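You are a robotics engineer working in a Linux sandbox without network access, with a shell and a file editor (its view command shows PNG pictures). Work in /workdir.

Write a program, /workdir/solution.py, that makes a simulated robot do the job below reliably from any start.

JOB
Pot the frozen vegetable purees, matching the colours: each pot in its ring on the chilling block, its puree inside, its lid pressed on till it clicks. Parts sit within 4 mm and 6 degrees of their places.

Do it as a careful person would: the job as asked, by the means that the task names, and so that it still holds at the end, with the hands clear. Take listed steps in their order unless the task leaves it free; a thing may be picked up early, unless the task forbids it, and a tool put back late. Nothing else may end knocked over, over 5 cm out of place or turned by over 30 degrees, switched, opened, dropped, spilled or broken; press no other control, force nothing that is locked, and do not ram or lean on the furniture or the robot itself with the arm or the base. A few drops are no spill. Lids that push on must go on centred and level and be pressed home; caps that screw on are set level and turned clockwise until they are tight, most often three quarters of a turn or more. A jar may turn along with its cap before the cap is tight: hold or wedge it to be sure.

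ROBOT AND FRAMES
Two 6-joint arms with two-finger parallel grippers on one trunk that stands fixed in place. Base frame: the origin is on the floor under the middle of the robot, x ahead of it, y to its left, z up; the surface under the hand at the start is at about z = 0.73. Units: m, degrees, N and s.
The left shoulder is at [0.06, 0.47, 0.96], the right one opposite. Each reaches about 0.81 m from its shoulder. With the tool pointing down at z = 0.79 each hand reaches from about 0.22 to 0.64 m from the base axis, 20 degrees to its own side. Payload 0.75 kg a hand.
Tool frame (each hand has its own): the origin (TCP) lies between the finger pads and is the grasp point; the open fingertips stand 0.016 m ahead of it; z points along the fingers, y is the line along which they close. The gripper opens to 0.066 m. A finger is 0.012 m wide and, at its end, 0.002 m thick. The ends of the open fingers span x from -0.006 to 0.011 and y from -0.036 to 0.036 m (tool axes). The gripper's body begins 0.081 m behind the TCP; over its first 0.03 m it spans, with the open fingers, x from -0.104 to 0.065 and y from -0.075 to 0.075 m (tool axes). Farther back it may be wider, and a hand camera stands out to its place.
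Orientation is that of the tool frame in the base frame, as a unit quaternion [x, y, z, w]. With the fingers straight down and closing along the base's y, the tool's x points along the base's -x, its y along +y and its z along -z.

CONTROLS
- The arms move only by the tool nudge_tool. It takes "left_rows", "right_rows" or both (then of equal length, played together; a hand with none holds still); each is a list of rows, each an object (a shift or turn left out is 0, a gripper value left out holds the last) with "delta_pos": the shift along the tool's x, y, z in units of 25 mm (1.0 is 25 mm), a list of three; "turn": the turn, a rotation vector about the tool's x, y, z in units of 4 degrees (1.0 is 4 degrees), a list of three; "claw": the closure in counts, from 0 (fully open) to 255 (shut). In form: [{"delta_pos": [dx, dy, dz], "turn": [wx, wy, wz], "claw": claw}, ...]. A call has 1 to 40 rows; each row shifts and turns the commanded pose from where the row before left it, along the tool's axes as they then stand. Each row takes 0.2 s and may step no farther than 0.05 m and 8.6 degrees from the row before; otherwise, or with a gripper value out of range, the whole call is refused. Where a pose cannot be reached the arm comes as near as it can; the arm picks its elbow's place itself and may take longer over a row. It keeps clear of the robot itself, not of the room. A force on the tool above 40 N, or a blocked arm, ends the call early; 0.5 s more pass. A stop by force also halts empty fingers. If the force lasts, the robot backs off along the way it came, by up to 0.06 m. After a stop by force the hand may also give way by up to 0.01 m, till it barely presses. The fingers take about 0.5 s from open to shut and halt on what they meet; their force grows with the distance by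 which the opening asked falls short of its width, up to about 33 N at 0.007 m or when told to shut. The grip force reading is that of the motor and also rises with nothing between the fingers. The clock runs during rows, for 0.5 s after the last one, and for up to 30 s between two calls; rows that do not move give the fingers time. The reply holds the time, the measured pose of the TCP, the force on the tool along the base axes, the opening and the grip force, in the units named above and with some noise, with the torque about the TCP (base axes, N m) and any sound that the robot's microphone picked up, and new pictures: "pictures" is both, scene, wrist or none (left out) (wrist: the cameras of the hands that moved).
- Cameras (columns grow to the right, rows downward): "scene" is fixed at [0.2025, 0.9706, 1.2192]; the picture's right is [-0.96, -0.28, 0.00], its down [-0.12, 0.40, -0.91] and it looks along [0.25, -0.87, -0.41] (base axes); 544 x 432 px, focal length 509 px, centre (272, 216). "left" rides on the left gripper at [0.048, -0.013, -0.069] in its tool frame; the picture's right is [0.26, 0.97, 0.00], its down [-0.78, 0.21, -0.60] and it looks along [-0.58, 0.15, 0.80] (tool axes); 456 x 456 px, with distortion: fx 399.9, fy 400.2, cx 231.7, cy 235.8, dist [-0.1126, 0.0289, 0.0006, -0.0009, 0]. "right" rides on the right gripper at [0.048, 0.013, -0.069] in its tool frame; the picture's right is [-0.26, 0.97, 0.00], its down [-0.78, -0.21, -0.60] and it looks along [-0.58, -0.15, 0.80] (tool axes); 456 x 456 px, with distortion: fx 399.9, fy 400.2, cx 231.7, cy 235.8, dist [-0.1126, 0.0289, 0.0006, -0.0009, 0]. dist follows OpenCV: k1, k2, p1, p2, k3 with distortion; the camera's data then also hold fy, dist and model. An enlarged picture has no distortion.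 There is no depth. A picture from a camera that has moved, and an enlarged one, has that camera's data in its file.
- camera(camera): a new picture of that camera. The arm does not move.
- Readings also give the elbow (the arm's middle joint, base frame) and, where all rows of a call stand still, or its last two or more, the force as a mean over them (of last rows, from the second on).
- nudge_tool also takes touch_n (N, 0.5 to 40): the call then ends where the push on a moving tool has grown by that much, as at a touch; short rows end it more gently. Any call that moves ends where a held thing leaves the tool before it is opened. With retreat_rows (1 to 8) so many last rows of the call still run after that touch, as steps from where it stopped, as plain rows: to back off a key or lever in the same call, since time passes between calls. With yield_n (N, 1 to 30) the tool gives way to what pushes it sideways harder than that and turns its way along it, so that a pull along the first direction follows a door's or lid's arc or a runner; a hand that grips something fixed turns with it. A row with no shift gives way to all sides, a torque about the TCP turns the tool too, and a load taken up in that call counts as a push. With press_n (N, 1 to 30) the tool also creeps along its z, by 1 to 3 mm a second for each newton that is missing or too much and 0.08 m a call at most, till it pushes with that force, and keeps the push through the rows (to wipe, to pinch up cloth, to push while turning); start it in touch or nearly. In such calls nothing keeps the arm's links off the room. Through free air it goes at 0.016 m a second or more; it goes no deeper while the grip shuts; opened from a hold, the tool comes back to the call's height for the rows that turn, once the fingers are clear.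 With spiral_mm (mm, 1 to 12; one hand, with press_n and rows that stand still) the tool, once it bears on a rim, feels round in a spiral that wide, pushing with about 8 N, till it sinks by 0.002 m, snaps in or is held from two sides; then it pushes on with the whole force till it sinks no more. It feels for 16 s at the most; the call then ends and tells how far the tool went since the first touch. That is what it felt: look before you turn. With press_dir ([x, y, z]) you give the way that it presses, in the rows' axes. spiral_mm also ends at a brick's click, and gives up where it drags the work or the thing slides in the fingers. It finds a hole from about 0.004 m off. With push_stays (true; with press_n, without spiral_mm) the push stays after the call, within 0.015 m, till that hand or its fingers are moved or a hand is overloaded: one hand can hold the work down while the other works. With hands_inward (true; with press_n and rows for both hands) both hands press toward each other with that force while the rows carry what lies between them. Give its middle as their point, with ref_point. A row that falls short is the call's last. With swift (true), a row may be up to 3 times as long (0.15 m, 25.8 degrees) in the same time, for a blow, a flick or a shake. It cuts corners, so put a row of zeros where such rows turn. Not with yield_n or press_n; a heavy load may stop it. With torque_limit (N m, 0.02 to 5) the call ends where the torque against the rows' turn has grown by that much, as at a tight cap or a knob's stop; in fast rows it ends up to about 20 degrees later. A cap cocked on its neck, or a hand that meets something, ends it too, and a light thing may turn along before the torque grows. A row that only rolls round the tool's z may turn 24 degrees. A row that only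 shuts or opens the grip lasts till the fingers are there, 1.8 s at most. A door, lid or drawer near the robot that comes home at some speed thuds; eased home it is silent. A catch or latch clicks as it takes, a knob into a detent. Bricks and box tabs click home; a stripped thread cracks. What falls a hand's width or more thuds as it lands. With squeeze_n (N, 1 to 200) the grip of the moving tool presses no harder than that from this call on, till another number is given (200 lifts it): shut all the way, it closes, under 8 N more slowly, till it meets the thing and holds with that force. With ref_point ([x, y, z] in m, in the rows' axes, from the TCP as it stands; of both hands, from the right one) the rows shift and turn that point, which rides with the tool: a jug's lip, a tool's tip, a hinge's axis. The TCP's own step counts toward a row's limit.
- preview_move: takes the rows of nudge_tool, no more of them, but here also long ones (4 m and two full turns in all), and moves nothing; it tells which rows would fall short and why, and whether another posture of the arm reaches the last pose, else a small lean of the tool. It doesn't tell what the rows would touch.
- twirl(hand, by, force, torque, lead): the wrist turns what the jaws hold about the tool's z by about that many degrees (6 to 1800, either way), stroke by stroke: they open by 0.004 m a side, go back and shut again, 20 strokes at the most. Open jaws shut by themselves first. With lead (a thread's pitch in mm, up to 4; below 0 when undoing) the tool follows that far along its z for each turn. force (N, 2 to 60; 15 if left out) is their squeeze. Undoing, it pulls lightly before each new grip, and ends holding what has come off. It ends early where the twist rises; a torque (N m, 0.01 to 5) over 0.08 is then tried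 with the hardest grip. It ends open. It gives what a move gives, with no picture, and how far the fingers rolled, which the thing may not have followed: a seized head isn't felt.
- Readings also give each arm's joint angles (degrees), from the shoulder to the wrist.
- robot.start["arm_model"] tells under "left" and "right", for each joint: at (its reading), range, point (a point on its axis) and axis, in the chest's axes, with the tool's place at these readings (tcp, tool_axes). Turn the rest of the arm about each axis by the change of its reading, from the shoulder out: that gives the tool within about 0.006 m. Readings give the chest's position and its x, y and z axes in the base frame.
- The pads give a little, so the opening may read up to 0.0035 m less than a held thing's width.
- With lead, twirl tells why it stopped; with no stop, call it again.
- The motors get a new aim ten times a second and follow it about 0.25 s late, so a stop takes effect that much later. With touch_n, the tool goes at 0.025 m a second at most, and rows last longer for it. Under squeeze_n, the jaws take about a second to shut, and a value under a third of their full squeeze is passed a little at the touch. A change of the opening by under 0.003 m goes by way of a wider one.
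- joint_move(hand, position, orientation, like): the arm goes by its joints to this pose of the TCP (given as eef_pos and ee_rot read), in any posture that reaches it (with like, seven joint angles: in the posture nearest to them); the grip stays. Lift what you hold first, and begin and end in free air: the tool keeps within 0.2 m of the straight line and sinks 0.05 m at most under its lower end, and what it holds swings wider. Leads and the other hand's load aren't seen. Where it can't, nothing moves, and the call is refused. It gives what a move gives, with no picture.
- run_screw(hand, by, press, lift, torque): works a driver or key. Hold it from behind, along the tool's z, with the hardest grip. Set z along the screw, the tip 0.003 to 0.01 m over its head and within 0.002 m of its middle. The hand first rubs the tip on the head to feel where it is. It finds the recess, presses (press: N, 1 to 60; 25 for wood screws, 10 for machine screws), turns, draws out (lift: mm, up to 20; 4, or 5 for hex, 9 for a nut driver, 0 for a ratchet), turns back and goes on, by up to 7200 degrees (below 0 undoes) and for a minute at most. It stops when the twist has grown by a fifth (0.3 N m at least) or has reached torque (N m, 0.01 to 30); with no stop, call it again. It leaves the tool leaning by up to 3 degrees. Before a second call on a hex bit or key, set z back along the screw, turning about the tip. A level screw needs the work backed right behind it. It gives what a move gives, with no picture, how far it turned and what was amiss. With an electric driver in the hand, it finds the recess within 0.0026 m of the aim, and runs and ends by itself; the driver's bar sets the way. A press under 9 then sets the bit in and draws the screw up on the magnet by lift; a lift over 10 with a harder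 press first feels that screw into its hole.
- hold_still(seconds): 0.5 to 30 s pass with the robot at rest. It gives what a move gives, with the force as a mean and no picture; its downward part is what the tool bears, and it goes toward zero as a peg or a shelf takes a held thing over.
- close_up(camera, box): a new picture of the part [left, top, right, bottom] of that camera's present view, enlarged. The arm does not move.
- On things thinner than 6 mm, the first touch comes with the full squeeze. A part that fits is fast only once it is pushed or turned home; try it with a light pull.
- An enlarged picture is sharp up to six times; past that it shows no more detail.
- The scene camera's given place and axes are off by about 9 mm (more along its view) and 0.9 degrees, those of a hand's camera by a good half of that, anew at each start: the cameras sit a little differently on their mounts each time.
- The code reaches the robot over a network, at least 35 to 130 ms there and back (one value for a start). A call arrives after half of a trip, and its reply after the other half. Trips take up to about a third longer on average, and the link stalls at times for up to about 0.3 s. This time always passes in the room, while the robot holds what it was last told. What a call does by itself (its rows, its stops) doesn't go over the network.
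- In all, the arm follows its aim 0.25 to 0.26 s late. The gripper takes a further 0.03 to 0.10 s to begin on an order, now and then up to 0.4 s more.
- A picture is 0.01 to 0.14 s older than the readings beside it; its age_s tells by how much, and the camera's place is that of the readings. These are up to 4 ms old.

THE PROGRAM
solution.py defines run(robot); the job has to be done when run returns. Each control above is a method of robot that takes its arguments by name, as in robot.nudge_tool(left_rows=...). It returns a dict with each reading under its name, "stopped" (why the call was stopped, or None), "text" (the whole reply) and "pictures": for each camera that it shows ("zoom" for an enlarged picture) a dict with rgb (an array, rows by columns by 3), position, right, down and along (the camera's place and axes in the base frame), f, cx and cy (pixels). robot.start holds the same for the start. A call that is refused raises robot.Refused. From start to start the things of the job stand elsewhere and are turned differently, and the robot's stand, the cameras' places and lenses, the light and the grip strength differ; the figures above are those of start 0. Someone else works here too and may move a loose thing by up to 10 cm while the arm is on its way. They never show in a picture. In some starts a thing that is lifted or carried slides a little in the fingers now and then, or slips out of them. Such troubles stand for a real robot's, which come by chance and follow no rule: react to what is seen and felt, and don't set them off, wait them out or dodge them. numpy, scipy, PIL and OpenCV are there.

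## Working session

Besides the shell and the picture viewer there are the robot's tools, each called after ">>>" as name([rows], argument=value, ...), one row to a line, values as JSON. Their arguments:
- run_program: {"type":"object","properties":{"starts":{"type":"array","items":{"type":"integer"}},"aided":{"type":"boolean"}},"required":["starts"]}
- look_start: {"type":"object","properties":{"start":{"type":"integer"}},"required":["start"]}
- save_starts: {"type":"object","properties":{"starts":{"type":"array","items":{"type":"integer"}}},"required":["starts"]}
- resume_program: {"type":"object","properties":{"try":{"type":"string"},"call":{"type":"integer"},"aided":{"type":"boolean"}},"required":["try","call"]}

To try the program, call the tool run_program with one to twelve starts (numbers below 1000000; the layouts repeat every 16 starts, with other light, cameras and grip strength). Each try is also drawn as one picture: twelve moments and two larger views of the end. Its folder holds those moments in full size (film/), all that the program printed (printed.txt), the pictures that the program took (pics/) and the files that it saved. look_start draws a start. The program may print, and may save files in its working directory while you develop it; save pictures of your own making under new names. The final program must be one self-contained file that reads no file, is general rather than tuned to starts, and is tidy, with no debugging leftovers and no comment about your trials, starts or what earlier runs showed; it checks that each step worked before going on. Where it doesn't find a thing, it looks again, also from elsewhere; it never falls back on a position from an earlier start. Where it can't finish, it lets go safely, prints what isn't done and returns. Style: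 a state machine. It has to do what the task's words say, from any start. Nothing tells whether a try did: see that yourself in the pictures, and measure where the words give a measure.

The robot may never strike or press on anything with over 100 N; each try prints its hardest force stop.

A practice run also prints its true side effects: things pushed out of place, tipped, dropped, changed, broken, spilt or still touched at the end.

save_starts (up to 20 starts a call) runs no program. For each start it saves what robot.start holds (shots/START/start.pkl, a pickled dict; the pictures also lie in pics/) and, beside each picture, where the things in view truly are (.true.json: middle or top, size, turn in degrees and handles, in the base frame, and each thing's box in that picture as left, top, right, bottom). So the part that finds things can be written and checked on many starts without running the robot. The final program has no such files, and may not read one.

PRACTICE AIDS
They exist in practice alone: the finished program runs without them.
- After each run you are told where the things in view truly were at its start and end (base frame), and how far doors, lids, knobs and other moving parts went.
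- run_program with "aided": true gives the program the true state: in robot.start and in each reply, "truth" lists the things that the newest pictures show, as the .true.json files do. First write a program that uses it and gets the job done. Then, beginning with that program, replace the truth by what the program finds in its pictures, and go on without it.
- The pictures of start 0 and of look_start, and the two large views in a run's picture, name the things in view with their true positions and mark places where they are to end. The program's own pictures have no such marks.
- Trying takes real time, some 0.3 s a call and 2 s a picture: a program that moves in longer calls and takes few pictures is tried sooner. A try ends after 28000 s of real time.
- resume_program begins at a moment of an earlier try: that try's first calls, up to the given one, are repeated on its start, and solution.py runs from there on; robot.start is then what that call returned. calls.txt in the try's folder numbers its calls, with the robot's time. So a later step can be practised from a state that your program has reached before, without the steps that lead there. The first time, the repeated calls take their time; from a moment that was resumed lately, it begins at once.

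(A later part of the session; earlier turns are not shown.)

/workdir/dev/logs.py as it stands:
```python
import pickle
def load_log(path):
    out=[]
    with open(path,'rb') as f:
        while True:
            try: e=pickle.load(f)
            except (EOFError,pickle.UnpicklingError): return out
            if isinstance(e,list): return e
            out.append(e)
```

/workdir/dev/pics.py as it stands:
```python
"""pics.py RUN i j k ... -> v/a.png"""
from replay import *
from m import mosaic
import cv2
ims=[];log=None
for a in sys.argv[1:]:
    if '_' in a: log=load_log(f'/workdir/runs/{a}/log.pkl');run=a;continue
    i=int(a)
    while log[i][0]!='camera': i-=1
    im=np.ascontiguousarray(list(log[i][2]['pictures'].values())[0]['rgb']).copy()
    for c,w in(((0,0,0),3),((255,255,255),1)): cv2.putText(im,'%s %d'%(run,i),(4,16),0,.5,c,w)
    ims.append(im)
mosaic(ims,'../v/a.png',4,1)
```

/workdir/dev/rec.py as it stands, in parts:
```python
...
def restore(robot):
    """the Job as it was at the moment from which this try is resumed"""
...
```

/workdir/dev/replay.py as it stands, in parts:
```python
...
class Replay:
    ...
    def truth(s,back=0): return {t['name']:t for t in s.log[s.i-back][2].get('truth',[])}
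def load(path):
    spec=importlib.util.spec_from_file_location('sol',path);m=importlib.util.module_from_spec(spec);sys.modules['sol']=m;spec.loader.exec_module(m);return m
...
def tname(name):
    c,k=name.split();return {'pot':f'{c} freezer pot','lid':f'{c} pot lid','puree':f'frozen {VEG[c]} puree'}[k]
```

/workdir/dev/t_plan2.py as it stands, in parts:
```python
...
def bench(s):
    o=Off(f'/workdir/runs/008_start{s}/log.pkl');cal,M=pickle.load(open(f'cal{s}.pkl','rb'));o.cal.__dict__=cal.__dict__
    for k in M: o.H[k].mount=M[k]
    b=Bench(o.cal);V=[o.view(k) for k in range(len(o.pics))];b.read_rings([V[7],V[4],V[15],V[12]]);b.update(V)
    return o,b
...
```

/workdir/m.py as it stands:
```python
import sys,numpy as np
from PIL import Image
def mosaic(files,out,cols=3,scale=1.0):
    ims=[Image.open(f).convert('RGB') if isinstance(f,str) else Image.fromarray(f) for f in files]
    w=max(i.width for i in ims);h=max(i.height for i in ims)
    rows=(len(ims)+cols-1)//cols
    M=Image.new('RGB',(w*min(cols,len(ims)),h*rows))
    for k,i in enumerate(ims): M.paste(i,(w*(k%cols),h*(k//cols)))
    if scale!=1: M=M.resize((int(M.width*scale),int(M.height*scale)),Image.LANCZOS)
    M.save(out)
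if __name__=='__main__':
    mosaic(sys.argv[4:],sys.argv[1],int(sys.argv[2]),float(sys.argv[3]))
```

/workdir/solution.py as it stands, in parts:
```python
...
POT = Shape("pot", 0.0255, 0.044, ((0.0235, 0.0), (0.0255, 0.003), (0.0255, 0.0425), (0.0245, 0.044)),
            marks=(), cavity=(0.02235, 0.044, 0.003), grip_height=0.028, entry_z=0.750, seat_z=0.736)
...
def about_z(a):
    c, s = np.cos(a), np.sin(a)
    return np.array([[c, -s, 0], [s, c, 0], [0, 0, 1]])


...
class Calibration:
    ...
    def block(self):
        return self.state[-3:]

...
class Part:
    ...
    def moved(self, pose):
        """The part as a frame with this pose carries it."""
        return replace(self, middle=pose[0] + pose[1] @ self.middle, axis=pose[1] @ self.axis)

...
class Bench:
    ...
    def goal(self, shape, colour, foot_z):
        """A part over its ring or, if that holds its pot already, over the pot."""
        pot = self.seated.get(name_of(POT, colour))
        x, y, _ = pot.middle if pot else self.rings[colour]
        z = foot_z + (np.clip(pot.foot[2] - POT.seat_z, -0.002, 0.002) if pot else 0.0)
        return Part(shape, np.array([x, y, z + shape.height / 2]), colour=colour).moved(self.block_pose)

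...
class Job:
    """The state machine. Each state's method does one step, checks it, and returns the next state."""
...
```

```bash
cd /workdir && grep -v "hold\|steps\|hover" runs/021_start43/notes.txt | cut -c1-150
```

```text
[0] resumed 020_start43 347
[5] plan red lid [ 0.487 -0.176  0.747] [ 2.5 -1.3  3.3] tilt 7.55 right 6.70 lean 30.00 116.55 True
[9]   down [-0.   0.7  1.7] [21.4 52.7 73.8 38.  66.9 63.7]
[14]   block 0.06 1.00 0.26 [-0.118 -0.191  0.361]
[16]   block 0.07 1.00 0.56 [-0.058 -0.092  0.093]
[22] lined [ 0.3 -0.7  2.5] [ 42.8  59.3  53.1  43.8  49.6 103.1]
[24] lower [ 1.4 -1.8  8.2] [1.2, 0.1, 0.7]
[28] lower [ 1.1 -0.5  1.5] [0.0, 0.4, 1.1]
[29]   centre [ 1.4  2.8 -0. ]
[30]   centre [-1.   1.5 -0. ]
[31]   centre [-1.3  1.1 -0. ]
[32]   centre [-1.2  1.  -0. ]
[33]   centre [-1.3  0.6 -0. ]
[39]   block 0.18 0.97 0.25 [-0.2  0.2  1.9]
[39] confirm red lid [-0.7  1.2 -1.2] 0.60 0.80
[44]   touch [-1.   1.4  1.1]
[45] pushed 1 [ 1.6  2.3 -0.4] [-0.1, 1.4, 18.8] [ 49.1  55.5  59.6  21.9  34.6 138.5]
[49]   block 0.18 1.00 0.14 [-0.034  0.321  0.62 ]
[49] confirm red lid [-0.4 -2.  -0.1] 0.17 0.77
[51] plan green lid [ 0.312 -0.377  0.74 ] [-0.236 -0.553  0.014] tilt 0.00 right 1.87 lean 18.00 92.25 True
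[57]   down [ 2.6 -1.1  0.7] [  7.1  19.4 140.7  42.4  27.5  53.6]
[62]   block 0.10 1.00 0.42 [ 0.334 -0.311  0.427]
[64]   block 0.10 1.00 0.78 [ 0.053 -0.074 -0.965]
[66] lined [ 0.1 -0.7 -1.7] [ 53.7  49.6  65.4  16.9  47.8 133.1]
[68] lower [ 1.9 -1.3  2.8] [-1.3, -1.9, 5.2]
[72] lower [ 0.9 -1.   1.7] [-3.3, -3.7, 6.8]
[73]   centre [-0.301 -0.294 -0.   ]
[78]   block 0.22 0.98 0.27 [ 0.3  0.2 -1.7]
[78] confirm green lid [-0.8 -0.3  1.7] 26.86 0.79
[80]   block 0.23 0.99 1.45 [-0.047  0.269  0.385]
[80] confirm green lid [-0.1 -0.3  3.4] 24.10 0.78
[80] !!! green lid, verify: it does not sit in its place
[87] plan green lid [0.39  0.06  0.784] [ 0.292  0.469 -0.593] tilt 13.23 left 0.32 lean 26.00 -83.17 True
[92]   down [0.5 0.2 1.9] [ -49.7   39.3   83.5   -7.4   47.8 -138.4]
[97]   block 0.09 1.00 0.21 [-0.04  -0.232 -0.116]
[99]   block 0.08 1.00 0.51 [ 0.058 -0.142  0.283]
[100] lined [1.  0.  2.9] [-42.   34.1  97.2 -44.3  37.5 -91.3]
[102] lower [-0.4  0.1  3.7] [-2.0, 4.2, 6.4]
[107] lower [ 0.4  1.6 -0.8] [-0.2, 2.3, 10.4]
[108]   centre [-0.372  0.146 -0.   ]
[113]   block 0.18 1.00 0.33 [ 0.4 -0.3  1.2]
[113] confirm green lid [-2.8 -0.  -2. ] 0.18 0.76
[118]   touch [-1.3 -1.   1.6]
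[119] pushed 1 [ 0.4 -1.3  0.1] [0.7, -1.2, 20.1] [-44.   37.4  91.  -32.9  42.  -93.9]
[123]   block 0.19 1.00 0.03 [-0.011 -0.21  -0.471]
[123] confirm green lid [-1.4  3.7  0.6] 0.23 0.73
[127] plan orange lid [ 0.619 -0.241  0.749] [ 1.7 -0.8  8.2] tilt 0.00 right 1.59 lean 18.00 44.27 True
[133]   down [-0.7 -0.6  2.1] [ 20.7  53.4  64.5   6.6  48.1 151.8]
[141] lined [-0.6 -0.8  1. ] [ 63.3  40.9  81.6   8.8  36.3 154.1]
[143] lower [ 0.7 -0.3  3.2] [-1.0, -3.6, 2.9]
[145] lower [0.6 1.7 0.1] [-1.0, -0.3, 1.6]
[146]   centre [-0.8  1.6 -0. ]
[147]   centre [-0.4  1.1 -0. ]
[148]   centre [-0.288 -0.154 -0.   ]
[153]   block 0.18 1.00 0.44 [-0.2  0.6 -2.2]
[153] confirm orange lid [ 0.8 -0.5  2.1] 0.18 0.80
[157]   touch [-0.6 -0.9 -1.6]
[158] pushed 1 [ 0.7  0.1 -3.8] [1.7, 3.7, 18.5] [ 59.1  45.5  76.1  25.9  43.3 114.3]
[162]   block 0.19 1.00 0.02 [-0.1  0.   1.2]
[162] confirm orange lid [ 0.5 -1.8  0.2] 0.01 0.87
[165] plan purple lid [ 0.605 -0.515  0.736] [ 2.6 -1.3 -0.5] tilt 0.00 right 1.58 lean 18.00 17.28 True
[172]   down [1.4 0.1 1.9] [ -6.4  44.6  85.5   9.6  35.8 147.7]
[180] lined [-0.3 -0.2  1.6] [ 41.8  49.4  65.3  20.7  52.6 120.1]
[182] lower [ 1.  -0.1  3. ] [-2.0, -1.4, 4.2]
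[184] lower [-1.6 -0.3  0.1] [-0.5, -1.3, 2.2]
[185]   centre [-0.367  0.826 -0.   ]
[186]   centre [-0.273  0.935 -0.   ]
[187]   centre [-0.258  0.303 -0.   ]
[192]   block 0.13 1.00 0.07 [-0.287 -0.017  0.465]
[192] confirm purple lid [0.4 0.6 2. ] 0.05 0.78
[195]   touch [-2.  -1.2 -2.1]
[196] pushed 1 [-1.  -0.6 -3.6] [1.8, 1.1, 18.7] [ 40.8  51.6  63.2  24.6  54.6 108.1]
[200]   block 0.13 1.00 0.02 [-0.186 -0.149 -0.551]
[200] confirm purple lid [-1.4 -1.2  0.7] 0.07 0.81
[202] plan white lid [ 0.633 -0.073  0.741] [-0.4 -1.8 -0.1] tilt 0.00 right 3.89 lean 38.00 46.73 True
[209]   down [-0.  -0.4  1.3] [ 33.   64.9  50.1  14.4  31.6 154.2]
[214]   block 0.07 1.00 0.57 [ 0.38   0.196 -0.205]
[216]   block 0.06 0.96 1.03 [ 0.193  0.009 -0.694]
[218] lined [ 1.1 -0.5  0.7] [ 44.1  36.3 101.3  75.3  30.1  71.4]
[220] lower [-0.937 -0.725  0.698] [-0.1, -2.2, 3.4]
[222] lower [-0.4 -2.4  2.4] [0.7, -1.9, 6.0]
[223]   centre [ 0.1  1.7 -0. ]
[224]   centre [-1.   1.2 -0. ]
[225]   centre [-1.2  1.1 -0. ]
[226]   centre [-1.3  1.  -0. ]
[227]   centre [-1.5  0.3 -0. ]
[233]   block 0.17 0.93 0.14 [-0.027 -0.007 -0.389]
[233] confirm white lid [-1.5 -0.2  2. ] 17.62 0.75
[235]   block 0.17 0.97 1.01 [-0.218 -0.179  0.558]
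[235] confirm white lid [-3.2 -0.8 -2.1] 12.23 0.73
[235] !!! white lid, verify: it does not sit in its place
[240] plan white lid [ 0.385 -0.024  0.784] [-1.3  0.7  0.4] tilt 13.93 right 0.21 lean 22.00 155.89 True
[245]   down [ 1.5 -0.5  1.8] [43.9 51.3 65.1 28.2 68.  53. ]
[250]   block 0.07 1.00 0.65 [-0.1 -0.3  1.5]
[252]   block 0.06 0.96 0.30 [ 0.005  0.023 -0.251]
[253] lined [ 0.303 -0.163  0.381] [43.6 57.9 49.2 24.9 84.  72.8]
[254] lower [0.5 0.3 1.5] [-0.6, -1.5, 3.4]
[258] lower [-2.3 -0.7  1.6] [0.4, -2.0, 6.7]
[259]   centre [ 0.847  0.737 -0.   ]
[260]   centre [-0.537  0.743 -0.   ]
[261]   centre [-1.1  0.6 -0. ]
[262]   centre [-0.911  0.698 -0.   ]
[263]   centre [-0.935  0.608 -0.   ]
[269]   block 0.22 0.99 0.21 [-0.1  0.1 -2.3]
[269] confirm white lid [ 1.3 -1.2  7.6] 18.80 0.73
[271]   block 0.21 0.99 0.28 [-0.123 -0.053 -0.065]
[271] confirm white lid [ 0.5 -1.2  5.5] 10.01 0.59
[271] !!! white lid, verify: it does not sit in its place
[276] plan white lid [ 0.389 -0.023  0.784] [ 1.2  0.7 -0.6] tilt 16.76 right 0.30 lean 26.00 61.65 True
[282]   down [ 1.1 -0.7  1.2] [ 46.4  39.9  90.1  38.4  35.4 137.5]
[287]   block 0.07 1.00 0.29 [0.148 0.249 0.758]
[292] lined [ 0.324  0.139 -0.834] [ 46.7  37.3  93.9  41.4  31.9 106. ]
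[294] lower [ 1.1 -1.   5. ] [-1.3, -2.5, 6.6]
[299] lower [ 0.2 -1.4  0.8] [0.7, -1.6, 10.2]
[300]   centre [-0.671  0.905 -0.   ]
[301]   centre [-2.9  0.4 -0. ]
[302]   centre [-2.  -0.9 -0. ]
[303]   centre [ 0.508  0.222 -0.   ]
[308]   block 0.15 0.92 0.40 [-0.4  0.1  1.7]
[308] confirm white lid [-1.1  0.9 -3.6] 3.93 0.85
[312]   touch [1.2 1.2 3.8]
[313] pushed 1 [2.8 1.6 2.6] [1.5, 1.7, 19.8] [ 52.   36.7  94.1  16.6  23.8 155.4]
[317]   block 0.16 0.93 0.02 [ 0.116  0.078 -0.525]
[317] confirm white lid [-1.4 -1.5  0.2] 0.30 0.72
[319] plan yellow lid [ 0.737 -0.374  0.739] [-0.4 -0.5  5. ] tilt 0.00 right 3.07 lean 34.00 20.06 True
[325]   down [-0.2  0.9 -2.5] [  6.8  63.5  51.8  10.6  34.7 157.8]
[335] lined [-0.688 -0.525 -0.228] [46.4 48.7 74.  39.1 73.2 64.1]
[336] lower [0.1 0.1 1.8] [-2.3, -3.4, 0.7]
[338] lower [-1.5 -0.9  0.2] [-4.5, -8.0, 4.3]
[339]   centre [ 2.   1.8 -0. ]
[340]   centre [ 0.6  1.3 -0. ]
[341]   centre [ 0.6  1.1 -0. ]
[342]   centre [ 0.6  1.  -0. ]
[343]   centre [-0.181 -0.031 -0.   ]
[348]   block 0.12 1.00 0.65 [ 0.497 -0.071 -0.551]
[348] confirm yellow lid [1.2 0.8 2. ] 0.11 0.78
[352]   touch [-0.3 -0.6 -2. ]
[353] pushed 1 [ 0.  -1.3 -3.6] [1.9, -0.8, 20.2] [51.8 46.2 73.6 24.5 69.1 67.3]
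[357]   block 0.12 0.98 0.05 [ 0.087 -0.117  0.017]
[357] confirm yellow lid [1.7 0.9 0.9] 0.12 0.83
[359]   block 0.13 1.00 0.80 [-0.3 -0.1  1.1]
[359] confirm red lid [-0.3 -2.   0. ] 0.16 0.79
[359] confirm green lid [-2.   3.2 -1.6] 0.05 0.79
[361]   block 0.17 1.00 0.66 [ 0.181 -0.058 -0.104]
[361] confirm orange lid [ 0.8 -1.8  0. ] 0.07 0.85
[363]   block 0.12 0.98 0.41 [-0.139  0.009 -0.102]
[363] confirm purple lid [-1.5 -1.   0.8] 0.06 0.81
[363] confirm white lid [-0.5 -1.5 -2.3] 10.44 0.62
[365]   block 0.15 0.98 0.65 [ 0.002 -0.049  0.111]
[365] confirm white lid [-2.2 -1.1 -4. ] 0.28 0.89
[365] confirm yellow lid [2.2 1.3 0.2] 0.26 0.76
[367] !!! All six pots are filled and their lids have clicked.
```

```bash
cd /workdir && cat > dev/r_track.py <<'EOF'
"""r_track.py RUN colour from to : true lid/pot during some calls"""
from replay import *
from scipy.spatial.transform import Rotation as Rt
run,c,a,b=sys.argv[1],sys.argv[2],int(sys.argv[3]),int(sys.argv[4])
log=load_log(f'/workdir/runs/{run}/log.pkl');np.set_printoptions(precision=1,formatter={'float':lambda x:'%6.1f'%x})
for i in range(a,b+1):
    n,k,r=log[i];T={t['name']:t for t in r.get('truth',[])};s='left' if 'left_rows' in k else 'right'
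    f=lambda t:'%s t%2d'%(np.array(t['centre'])*1000,t['tilt']) if t else '-'
    print(i,n[:6],*[f(T.get(tname(c+' '+x))) for x in (sys.argv[5:] or ('lid','pot'))],*((np.array(r[s+'_eef_pos'])*1000,r[s+'_opening'],np.array(r[s+'_force'],float)) if s+'_eef_pos' in r else ()))
EOF
python3 dev/r_track.py 021_start43 green 64 80; python3 dev/r_track.py 021_start43 white 218 235; grep "hold" runs/021_start43/notes.txt | awk -F'[][]' '($2>55 && $2<80)||($2>209&&$2<235)'; python3 dev/pics.py 021_start43 64 73 78 80 216 223 233 235
```

```text
64 camera [ 382.0   49.0  799.0] t 7 [ 383.0   59.0  758.0] t 0
65 nudge_ [ 384.0   50.0  795.0] t 8 [ 383.0   59.0  758.0] t 0 [ 382.0   39.8  798.8] 0.056 [   0.5    1.4    1.7]
66 nudge_ [ 383.0   50.0  793.0] t 7 [ 383.0   59.0  758.0] t 0 [ 380.8   39.8  796.8] 0.056 [  -2.1   -2.7    1.4]
67 nudge_ [ 383.0   52.0  786.0] t 7 [ 383.0   61.0  758.0] t 0 [ 381.0   41.1  790.2] 0.056 [  -4.6   -8.6    5.1]
68 nudge_ [ 383.0   53.0  787.0] t 8 [ 384.0   62.0  758.0] t 1 [ 381.8   42.4  790.2] 0.056 [  -1.3   -1.9    5.2]
69 nudge_ [ 382.0   58.0  787.0] t 8 [ 382.0   62.0  759.0] t 4 [ 379.9   47.2  790.5] 0.056 [  -2.6   -4.8    8.4]
70 nudge_ [ 383.0   58.0  785.0] t 9 [ 383.0   61.0  758.0] t 1 [ 380.6   47.3  788.3] 0.056 [  -1.6   -1.7    6.5]
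71 nudge_ [ 383.0   58.0  785.0] t 9 [ 383.0   61.0  758.0] t 1 [ 381.0   47.3  788.1] 0.056 [  -2.9   -3.8    8.8]
72 nudge_ [ 383.0   57.0  781.0] t14 [ 383.0   60.0  758.0] t 0 [ 381.2   46.1  785.0] 0.056 [  -3.3   -3.7    6.8]
73 camera [ 383.0   57.0  781.0] t14 [ 383.0   60.0  758.0] t 0
74 nudge_ [ 384.0   57.0  781.0] t14 [ 383.0   60.0  758.0] t 0 [ 381.5   46.3  784.9] 0.056 [  -2.3   -1.7    1.4]
75 nudge_ [ 384.0   57.0  781.0] t14 [ 383.0   60.0  758.0] t 0 [ 381.8   46.2  784.9] 0.0659 [   2.7    3.1   -0.8]
76 nudge_ [ 384.0   57.0  781.0] t14 [ 383.0   60.0  758.0] t 0 [ 383.0   46.7  845.0] 0.0659 [   1.2    1.8   -3.9]
77 nudge_ [ 384.0   57.0  781.0] t14 [ 383.0   60.0  758.0] t 0 [ 396.7   16.6  865.7] 0.0659 [   5.6    6.7   -1.8]
78 camera [ 384.0   57.0  781.0] t14 [ 383.0   60.0  758.0] t 0
79 nudge_ [ 384.0   57.0  781.0] t14 [ 383.0   60.0  758.0] t 0 [ 377.6   19.3  869.4] 0.0659 [   4.4    4.5   -3.0]
80 camera [ 384.0   57.0  781.0] t14 [ 383.0   60.0  758.0] t 0
218 nudge_ - [ 380.0  -24.0  758.0] t 0 [ 369.9  -34.3  799.6] 0.0566 [   1.1    0.7    2.5]
219 nudge_ - [ 380.0  -23.0  758.0] t 1 [ 369.1  -32.9  793.0] 0.0566 [  -0.8   -0.6    5.1]
220 nudge_ - [ 381.0  -23.0  758.0] t 0 [ 369.3  -34.1  789.1] 0.0566 [  -0.1   -2.2    3.4]
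221 nudge_ - [ 381.0  -22.0  758.0] t 0 [ 369.9  -29.8  787.6] 0.0564 [  -0.8   -3.4    8.0]
222 nudge_ - [ 382.0  -22.0  758.0] t 0 [ 370.5  -27.8  787.0] 0.0562 [   0.7   -1.9    6.0]
223 camera - [ 382.0  -22.0  758.0] t 0
224 nudge_ - [ 381.0  -23.0  758.0] t 1 [ 369.5  -28.5  787.1] 0.0562 [   0.9    2.2    3.2]
225 nudge_ - [ 381.0  -23.0  758.0] t 1 [ 369.4  -28.7  787.1] 0.0562 [   1.0    0.9    3.0]
226 nudge_ - [ 381.0  -23.0  758.0] t 1 [ 369.3  -28.8  787.0] 0.0562 [   1.0    2.5    4.4]
227 nudge_ - [ 381.0  -24.0  758.0] t 1 [ 369.1  -29.5  786.8] 0.0562 [  -1.8    0.5    5.1]
228 nudge_ - [ 381.0  -24.0  758.0] t 1 [ 369.2  -29.5  786.9] 0.0562 [  -1.0   -1.5    6.4]
229 nudge_ - [ 381.0  -24.0  758.0] t 0 [ 369.2  -29.3  787.1] 0.0562 [   0.2    0.1   -0.3]
230 nudge_ - [ 381.0  -24.0  758.0] t 0 [ 369.8  -28.6  787.9] 0.0659 [   0.6    1.5   -1.3]
231 nudge_ - [ 381.0  -24.0  758.0] t 0 [ 370.4  -29.6  845.6] 0.0659 [   1.2   -0.2   -2.5]
232 nudge_ - [ 381.0  -24.0  758.0] t 0 [ 380.5  -66.0  867.4] 0.0659 [   2.5    2.6   -3.3]
233 camera - [ 381.0  -24.0  758.0] t 0
234 nudge_ - [ 381.0  -24.0  758.0] t 0 [ 401.4  -60.7  867.3] 0.0659 [  -6.2   -4.5    0.6]
235 camera - [ 381.0  -24.0  758.0] t 0
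[60]   hold [0.193 0.032 0.608] 0.37 0.94
[62]   hold [-0.121 -0.067  0.134] 0.29 0.87
[64]   hold [-0.016  0.024  0.055] 0.31 0.77
[73]   hold [ 0.1 -0.2  1.2] 0.50 0.81
[212]   hold [-0.364  0.065  0.234] 0.16 0.83
[214]   hold [-0.146 -0.004 -0.037] 0.07 0.89
[216]   hold [-0.036  0.01   0.063] 0.13 0.86
[223]   hold [-0.386 -0.264  0.017] 15.69 0.80Traceback (most recent call last):
  File "/workdir/dev/pics.py", line 13, in <module>
    mosaic(ims,'../v/a.png',4,1)
    ~~~~~~^^^^^^^^^^^^^^^^^^^^^^
  File "/workdir/m.py", line 10, in mosaic
    M.save(out)
    ~~~~~~^^^^^
    fp = builtins.open(filename, "w+b")
FileNotFoundError: [Errno 2] No such file or directory: '../v/a.png'
```

View /workdir/v/a.png

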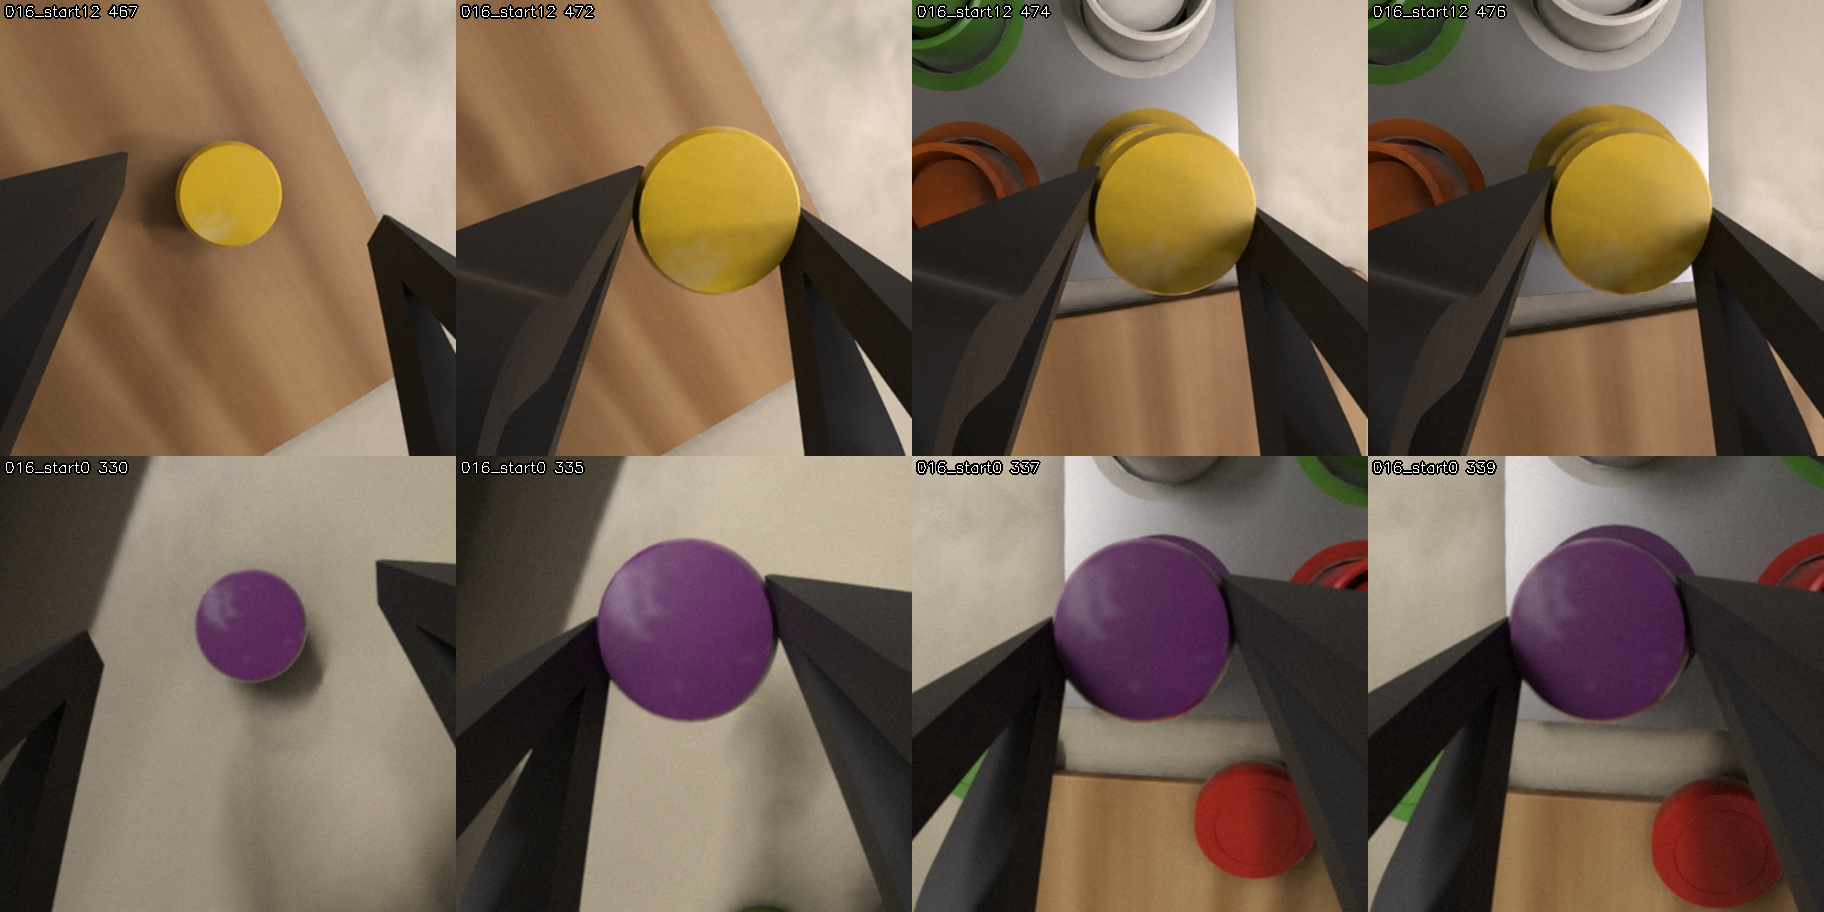

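```bash
cd /workdir && sed -i "s#'../v/a.png'#'/workdir/v/a.png'#" dev/pics.py && sed -n 1,12p m.py; cat > dev/r_belief.py <<'EOF'
"""believed minus true, at each 'lined' note"""
from replay import *
import rec
def go(run):
    log=load_log(f'/workdir/runs/{run}/log.pkl');m=load(f'/workdir/runs/{run}/solution.py');m.print=lambda *a,**k:None
    r=Replay(log);out=[];J=[]
    def hook(*a):
        if a[0]!='lined': return
        job=J[0];T=r.truth()
        if not job.move.to_seat: return
        t,p,b=T.get(tname(job.name)),T.get(tname(job.colour+' pot')),T.get('chilling block');R=m.about_z(job.move.heading)
        if not(t and p and b): return
        held=job.held.moved(job.hand.pose);pot=job.bench.goal(m.POT,job.colour,m.POT.seat_z)
        dh,dp,db=[(x-y['centre'])@R*1000 for x,y in((held.middle,t),(pot.middle,p),(np.r_[job.calibration.block[:2],.74],b))]
        if job.shape is not m.POT: print(run,r.i,'%-13s'%job.name,job.hand.side[0],'held',dh,'pot',dp,'block',db[:2],'rel',dh-dp,'tilt %.0f %.0f'%(held.tilt/m.DEG,t['tilt']));out.append((job.shape.name,dh-dp,dp-db))
    m.note=hook
    J.append(m.Job(r) if log[0][2]['time']<1 else m.restore(r))
    try: J[0].run()
    except End as e: pass
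    return out
if __name__=='__main__':
    np.set_printoptions(formatter={'float':lambda x:'%5.1f'%x})
    O=[o for run in sys.argv[1:] for o in go(run)]
    for k in('puree','lid'):
        A=np.array([o[1] for o in O if o[0]==k]);B=np.array([o[2] for o in O if o[0]==k])
        if len(A): print(k,len(A),'rel',A.mean(0),A.std(0),'pot-block',B.mean(0)[:2],B.std(0)[:2])
EOF
python3 dev/r_belief.py 021_start43; python3 dev/pics.py 021_start43 64 73 78 80 216 223 233 235
```

```text
import sys,numpy as np
from PIL import Image
def mosaic(files,out,cols=3,scale=1.0):
    ims=[Image.open(f).convert('RGB') if isinstance(f,str) else Image.fromarray(f) for f in files]
    w=max(i.width for i in ims);h=max(i.height for i in ims)
    rows=(len(ims)+cols-1)//cols
    M=Image.new('RGB',(w*min(cols,len(ims)),h*rows))
    for k,i in enumerate(ims): M.paste(i,(w*(k%cols),h*(k//cols)))
    if scale!=1: M=M.resize((int(M.width*scale),int(M.height*scale)),Image.LANCZOS)
    M.save(out)
if __name__=='__main__':
    mosaic(sys.argv[4:],sys.argv[1],int(sys.argv[2]),float(sys.argv[3]))
021_start43 22 red lid       r held [  1.5  -6.0   1.8] pot [  2.3  -6.4   1.6] block [  1.9  -5.7] rel [ -0.7   0.4   0.2] tilt 8 7
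021_start43 66 green lid     r held [  2.5  -5.3   1.2] pot [ -0.7  -5.1   1.2] block [  2.4  -5.8] rel [  3.2  -0.2  -0.0] tilt 8 7
021_start43 100 green lid     l held [ -2.4   5.7   1.8] pot [ -0.5   7.5   1.2] block [ -2.9   5.8] rel [ -2.0  -1.8   0.6] tilt 8 7
021_start43 141 orange lid    r held [  2.7  -4.7   2.0] pot [  2.6  -6.1   1.3] block [  3.0  -5.9] rel [  0.1   1.3   0.7] tilt 8 7
lid 4 rel [  0.1  -0.1   0.4] [  1.9   1.1   0.3] pot-block [ -0.2   0.4] [  2.0   0.9]
```

```bash
cd /workdir; wc -l src/*.py; cat build.sh; ls runs | tail -20; ls dev
```

```text
  281 src/a_base.py
  215 src/b_view.py
  317 src/c_scene.py
  249 src/d_hand.py
  160 src/e_bench.py
  181 src/f_plan.py
  454 src/g_job.py
 1857 total
#!/bin/bash
# build.sh            -> final file;  build.sh dev [extra.py] -> with recording (and another run())
cd /workdir; cat src/[a-z]_*.py > dev/lib.py
cp dev/lib.py solution.py; echo "def note(*a): pass" >> dev/lib.py
if [ "$1" = dev ]; then
  [ -n "$2" ] && cat "$2" >> solution.py
  cat dev/rec.py | sed 1d >> solution.py; echo "run = recorded(run)" >> solution.py
fi
python3 -m py_compile solution.py
018_start22
018_start23
018_start24
018_start25
018_start26
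018_start31
019_start20
020_start36
020_start37
020_start38
020_start39
020_start40
020_start41
020_start42
020_start43
020_start44
020_start45
020_start46
020_start47
021_start43
__pycache__
aimset.py
b_far.py
b_held.py
bench.py
blk.py
cal1.pkl
cal2.pkl
cal3.pkl
cal4.pkl
cal5.pkl
cal6.pkl
cal7.pkl
cal8.pkl
check.py
cover.py
d_aim.py
dump.py
dyn.py
dyn2.py
dyn3.py
ed.py
emod.py
exp.py
fing.py
fric.py
hand.py
kin.py
lib.py
logs.py
mkset.py
mounts.pkl
off.py
pics.py
pnp.py
poses0.pkl
r_aim.py
r_aim2.py
r_aim3.py
r_belief.py
r_block.py
r_far.py
r_lid.py
r_seat.py
r_slip.py
r_spiral.py
r_track.py
r_trials.py
r_u.py
rec.py
replay.py
rows.pkl
show.py
snap.py
sol011.py
stiff.py
t_aim.py
t_bad.py
t_blk.py
t_cam.py
t_card.py
t_far.py
t_feat.py
t_floor.py
t_hand.py
t_hand2.py
t_lid.py
t_map.py
t_off.py
t_parts.py
t_plan.py
t_plan2.py
t_polar.py
t_press.py
t_pu.py
t_pu2.py
t_pu3.py
t_pu4.py
t_rd.py
t_rep.py
t_ring.py
t_roll.py
t_rule.py
t_shape.py
t_surv.py
t_wall.py
x0.pkl
x_dyn.py
x_grasp.py
x_jit.py
x_lid.py
x_press.py
x_prev.py
x_roll.py
x_survey.py
```

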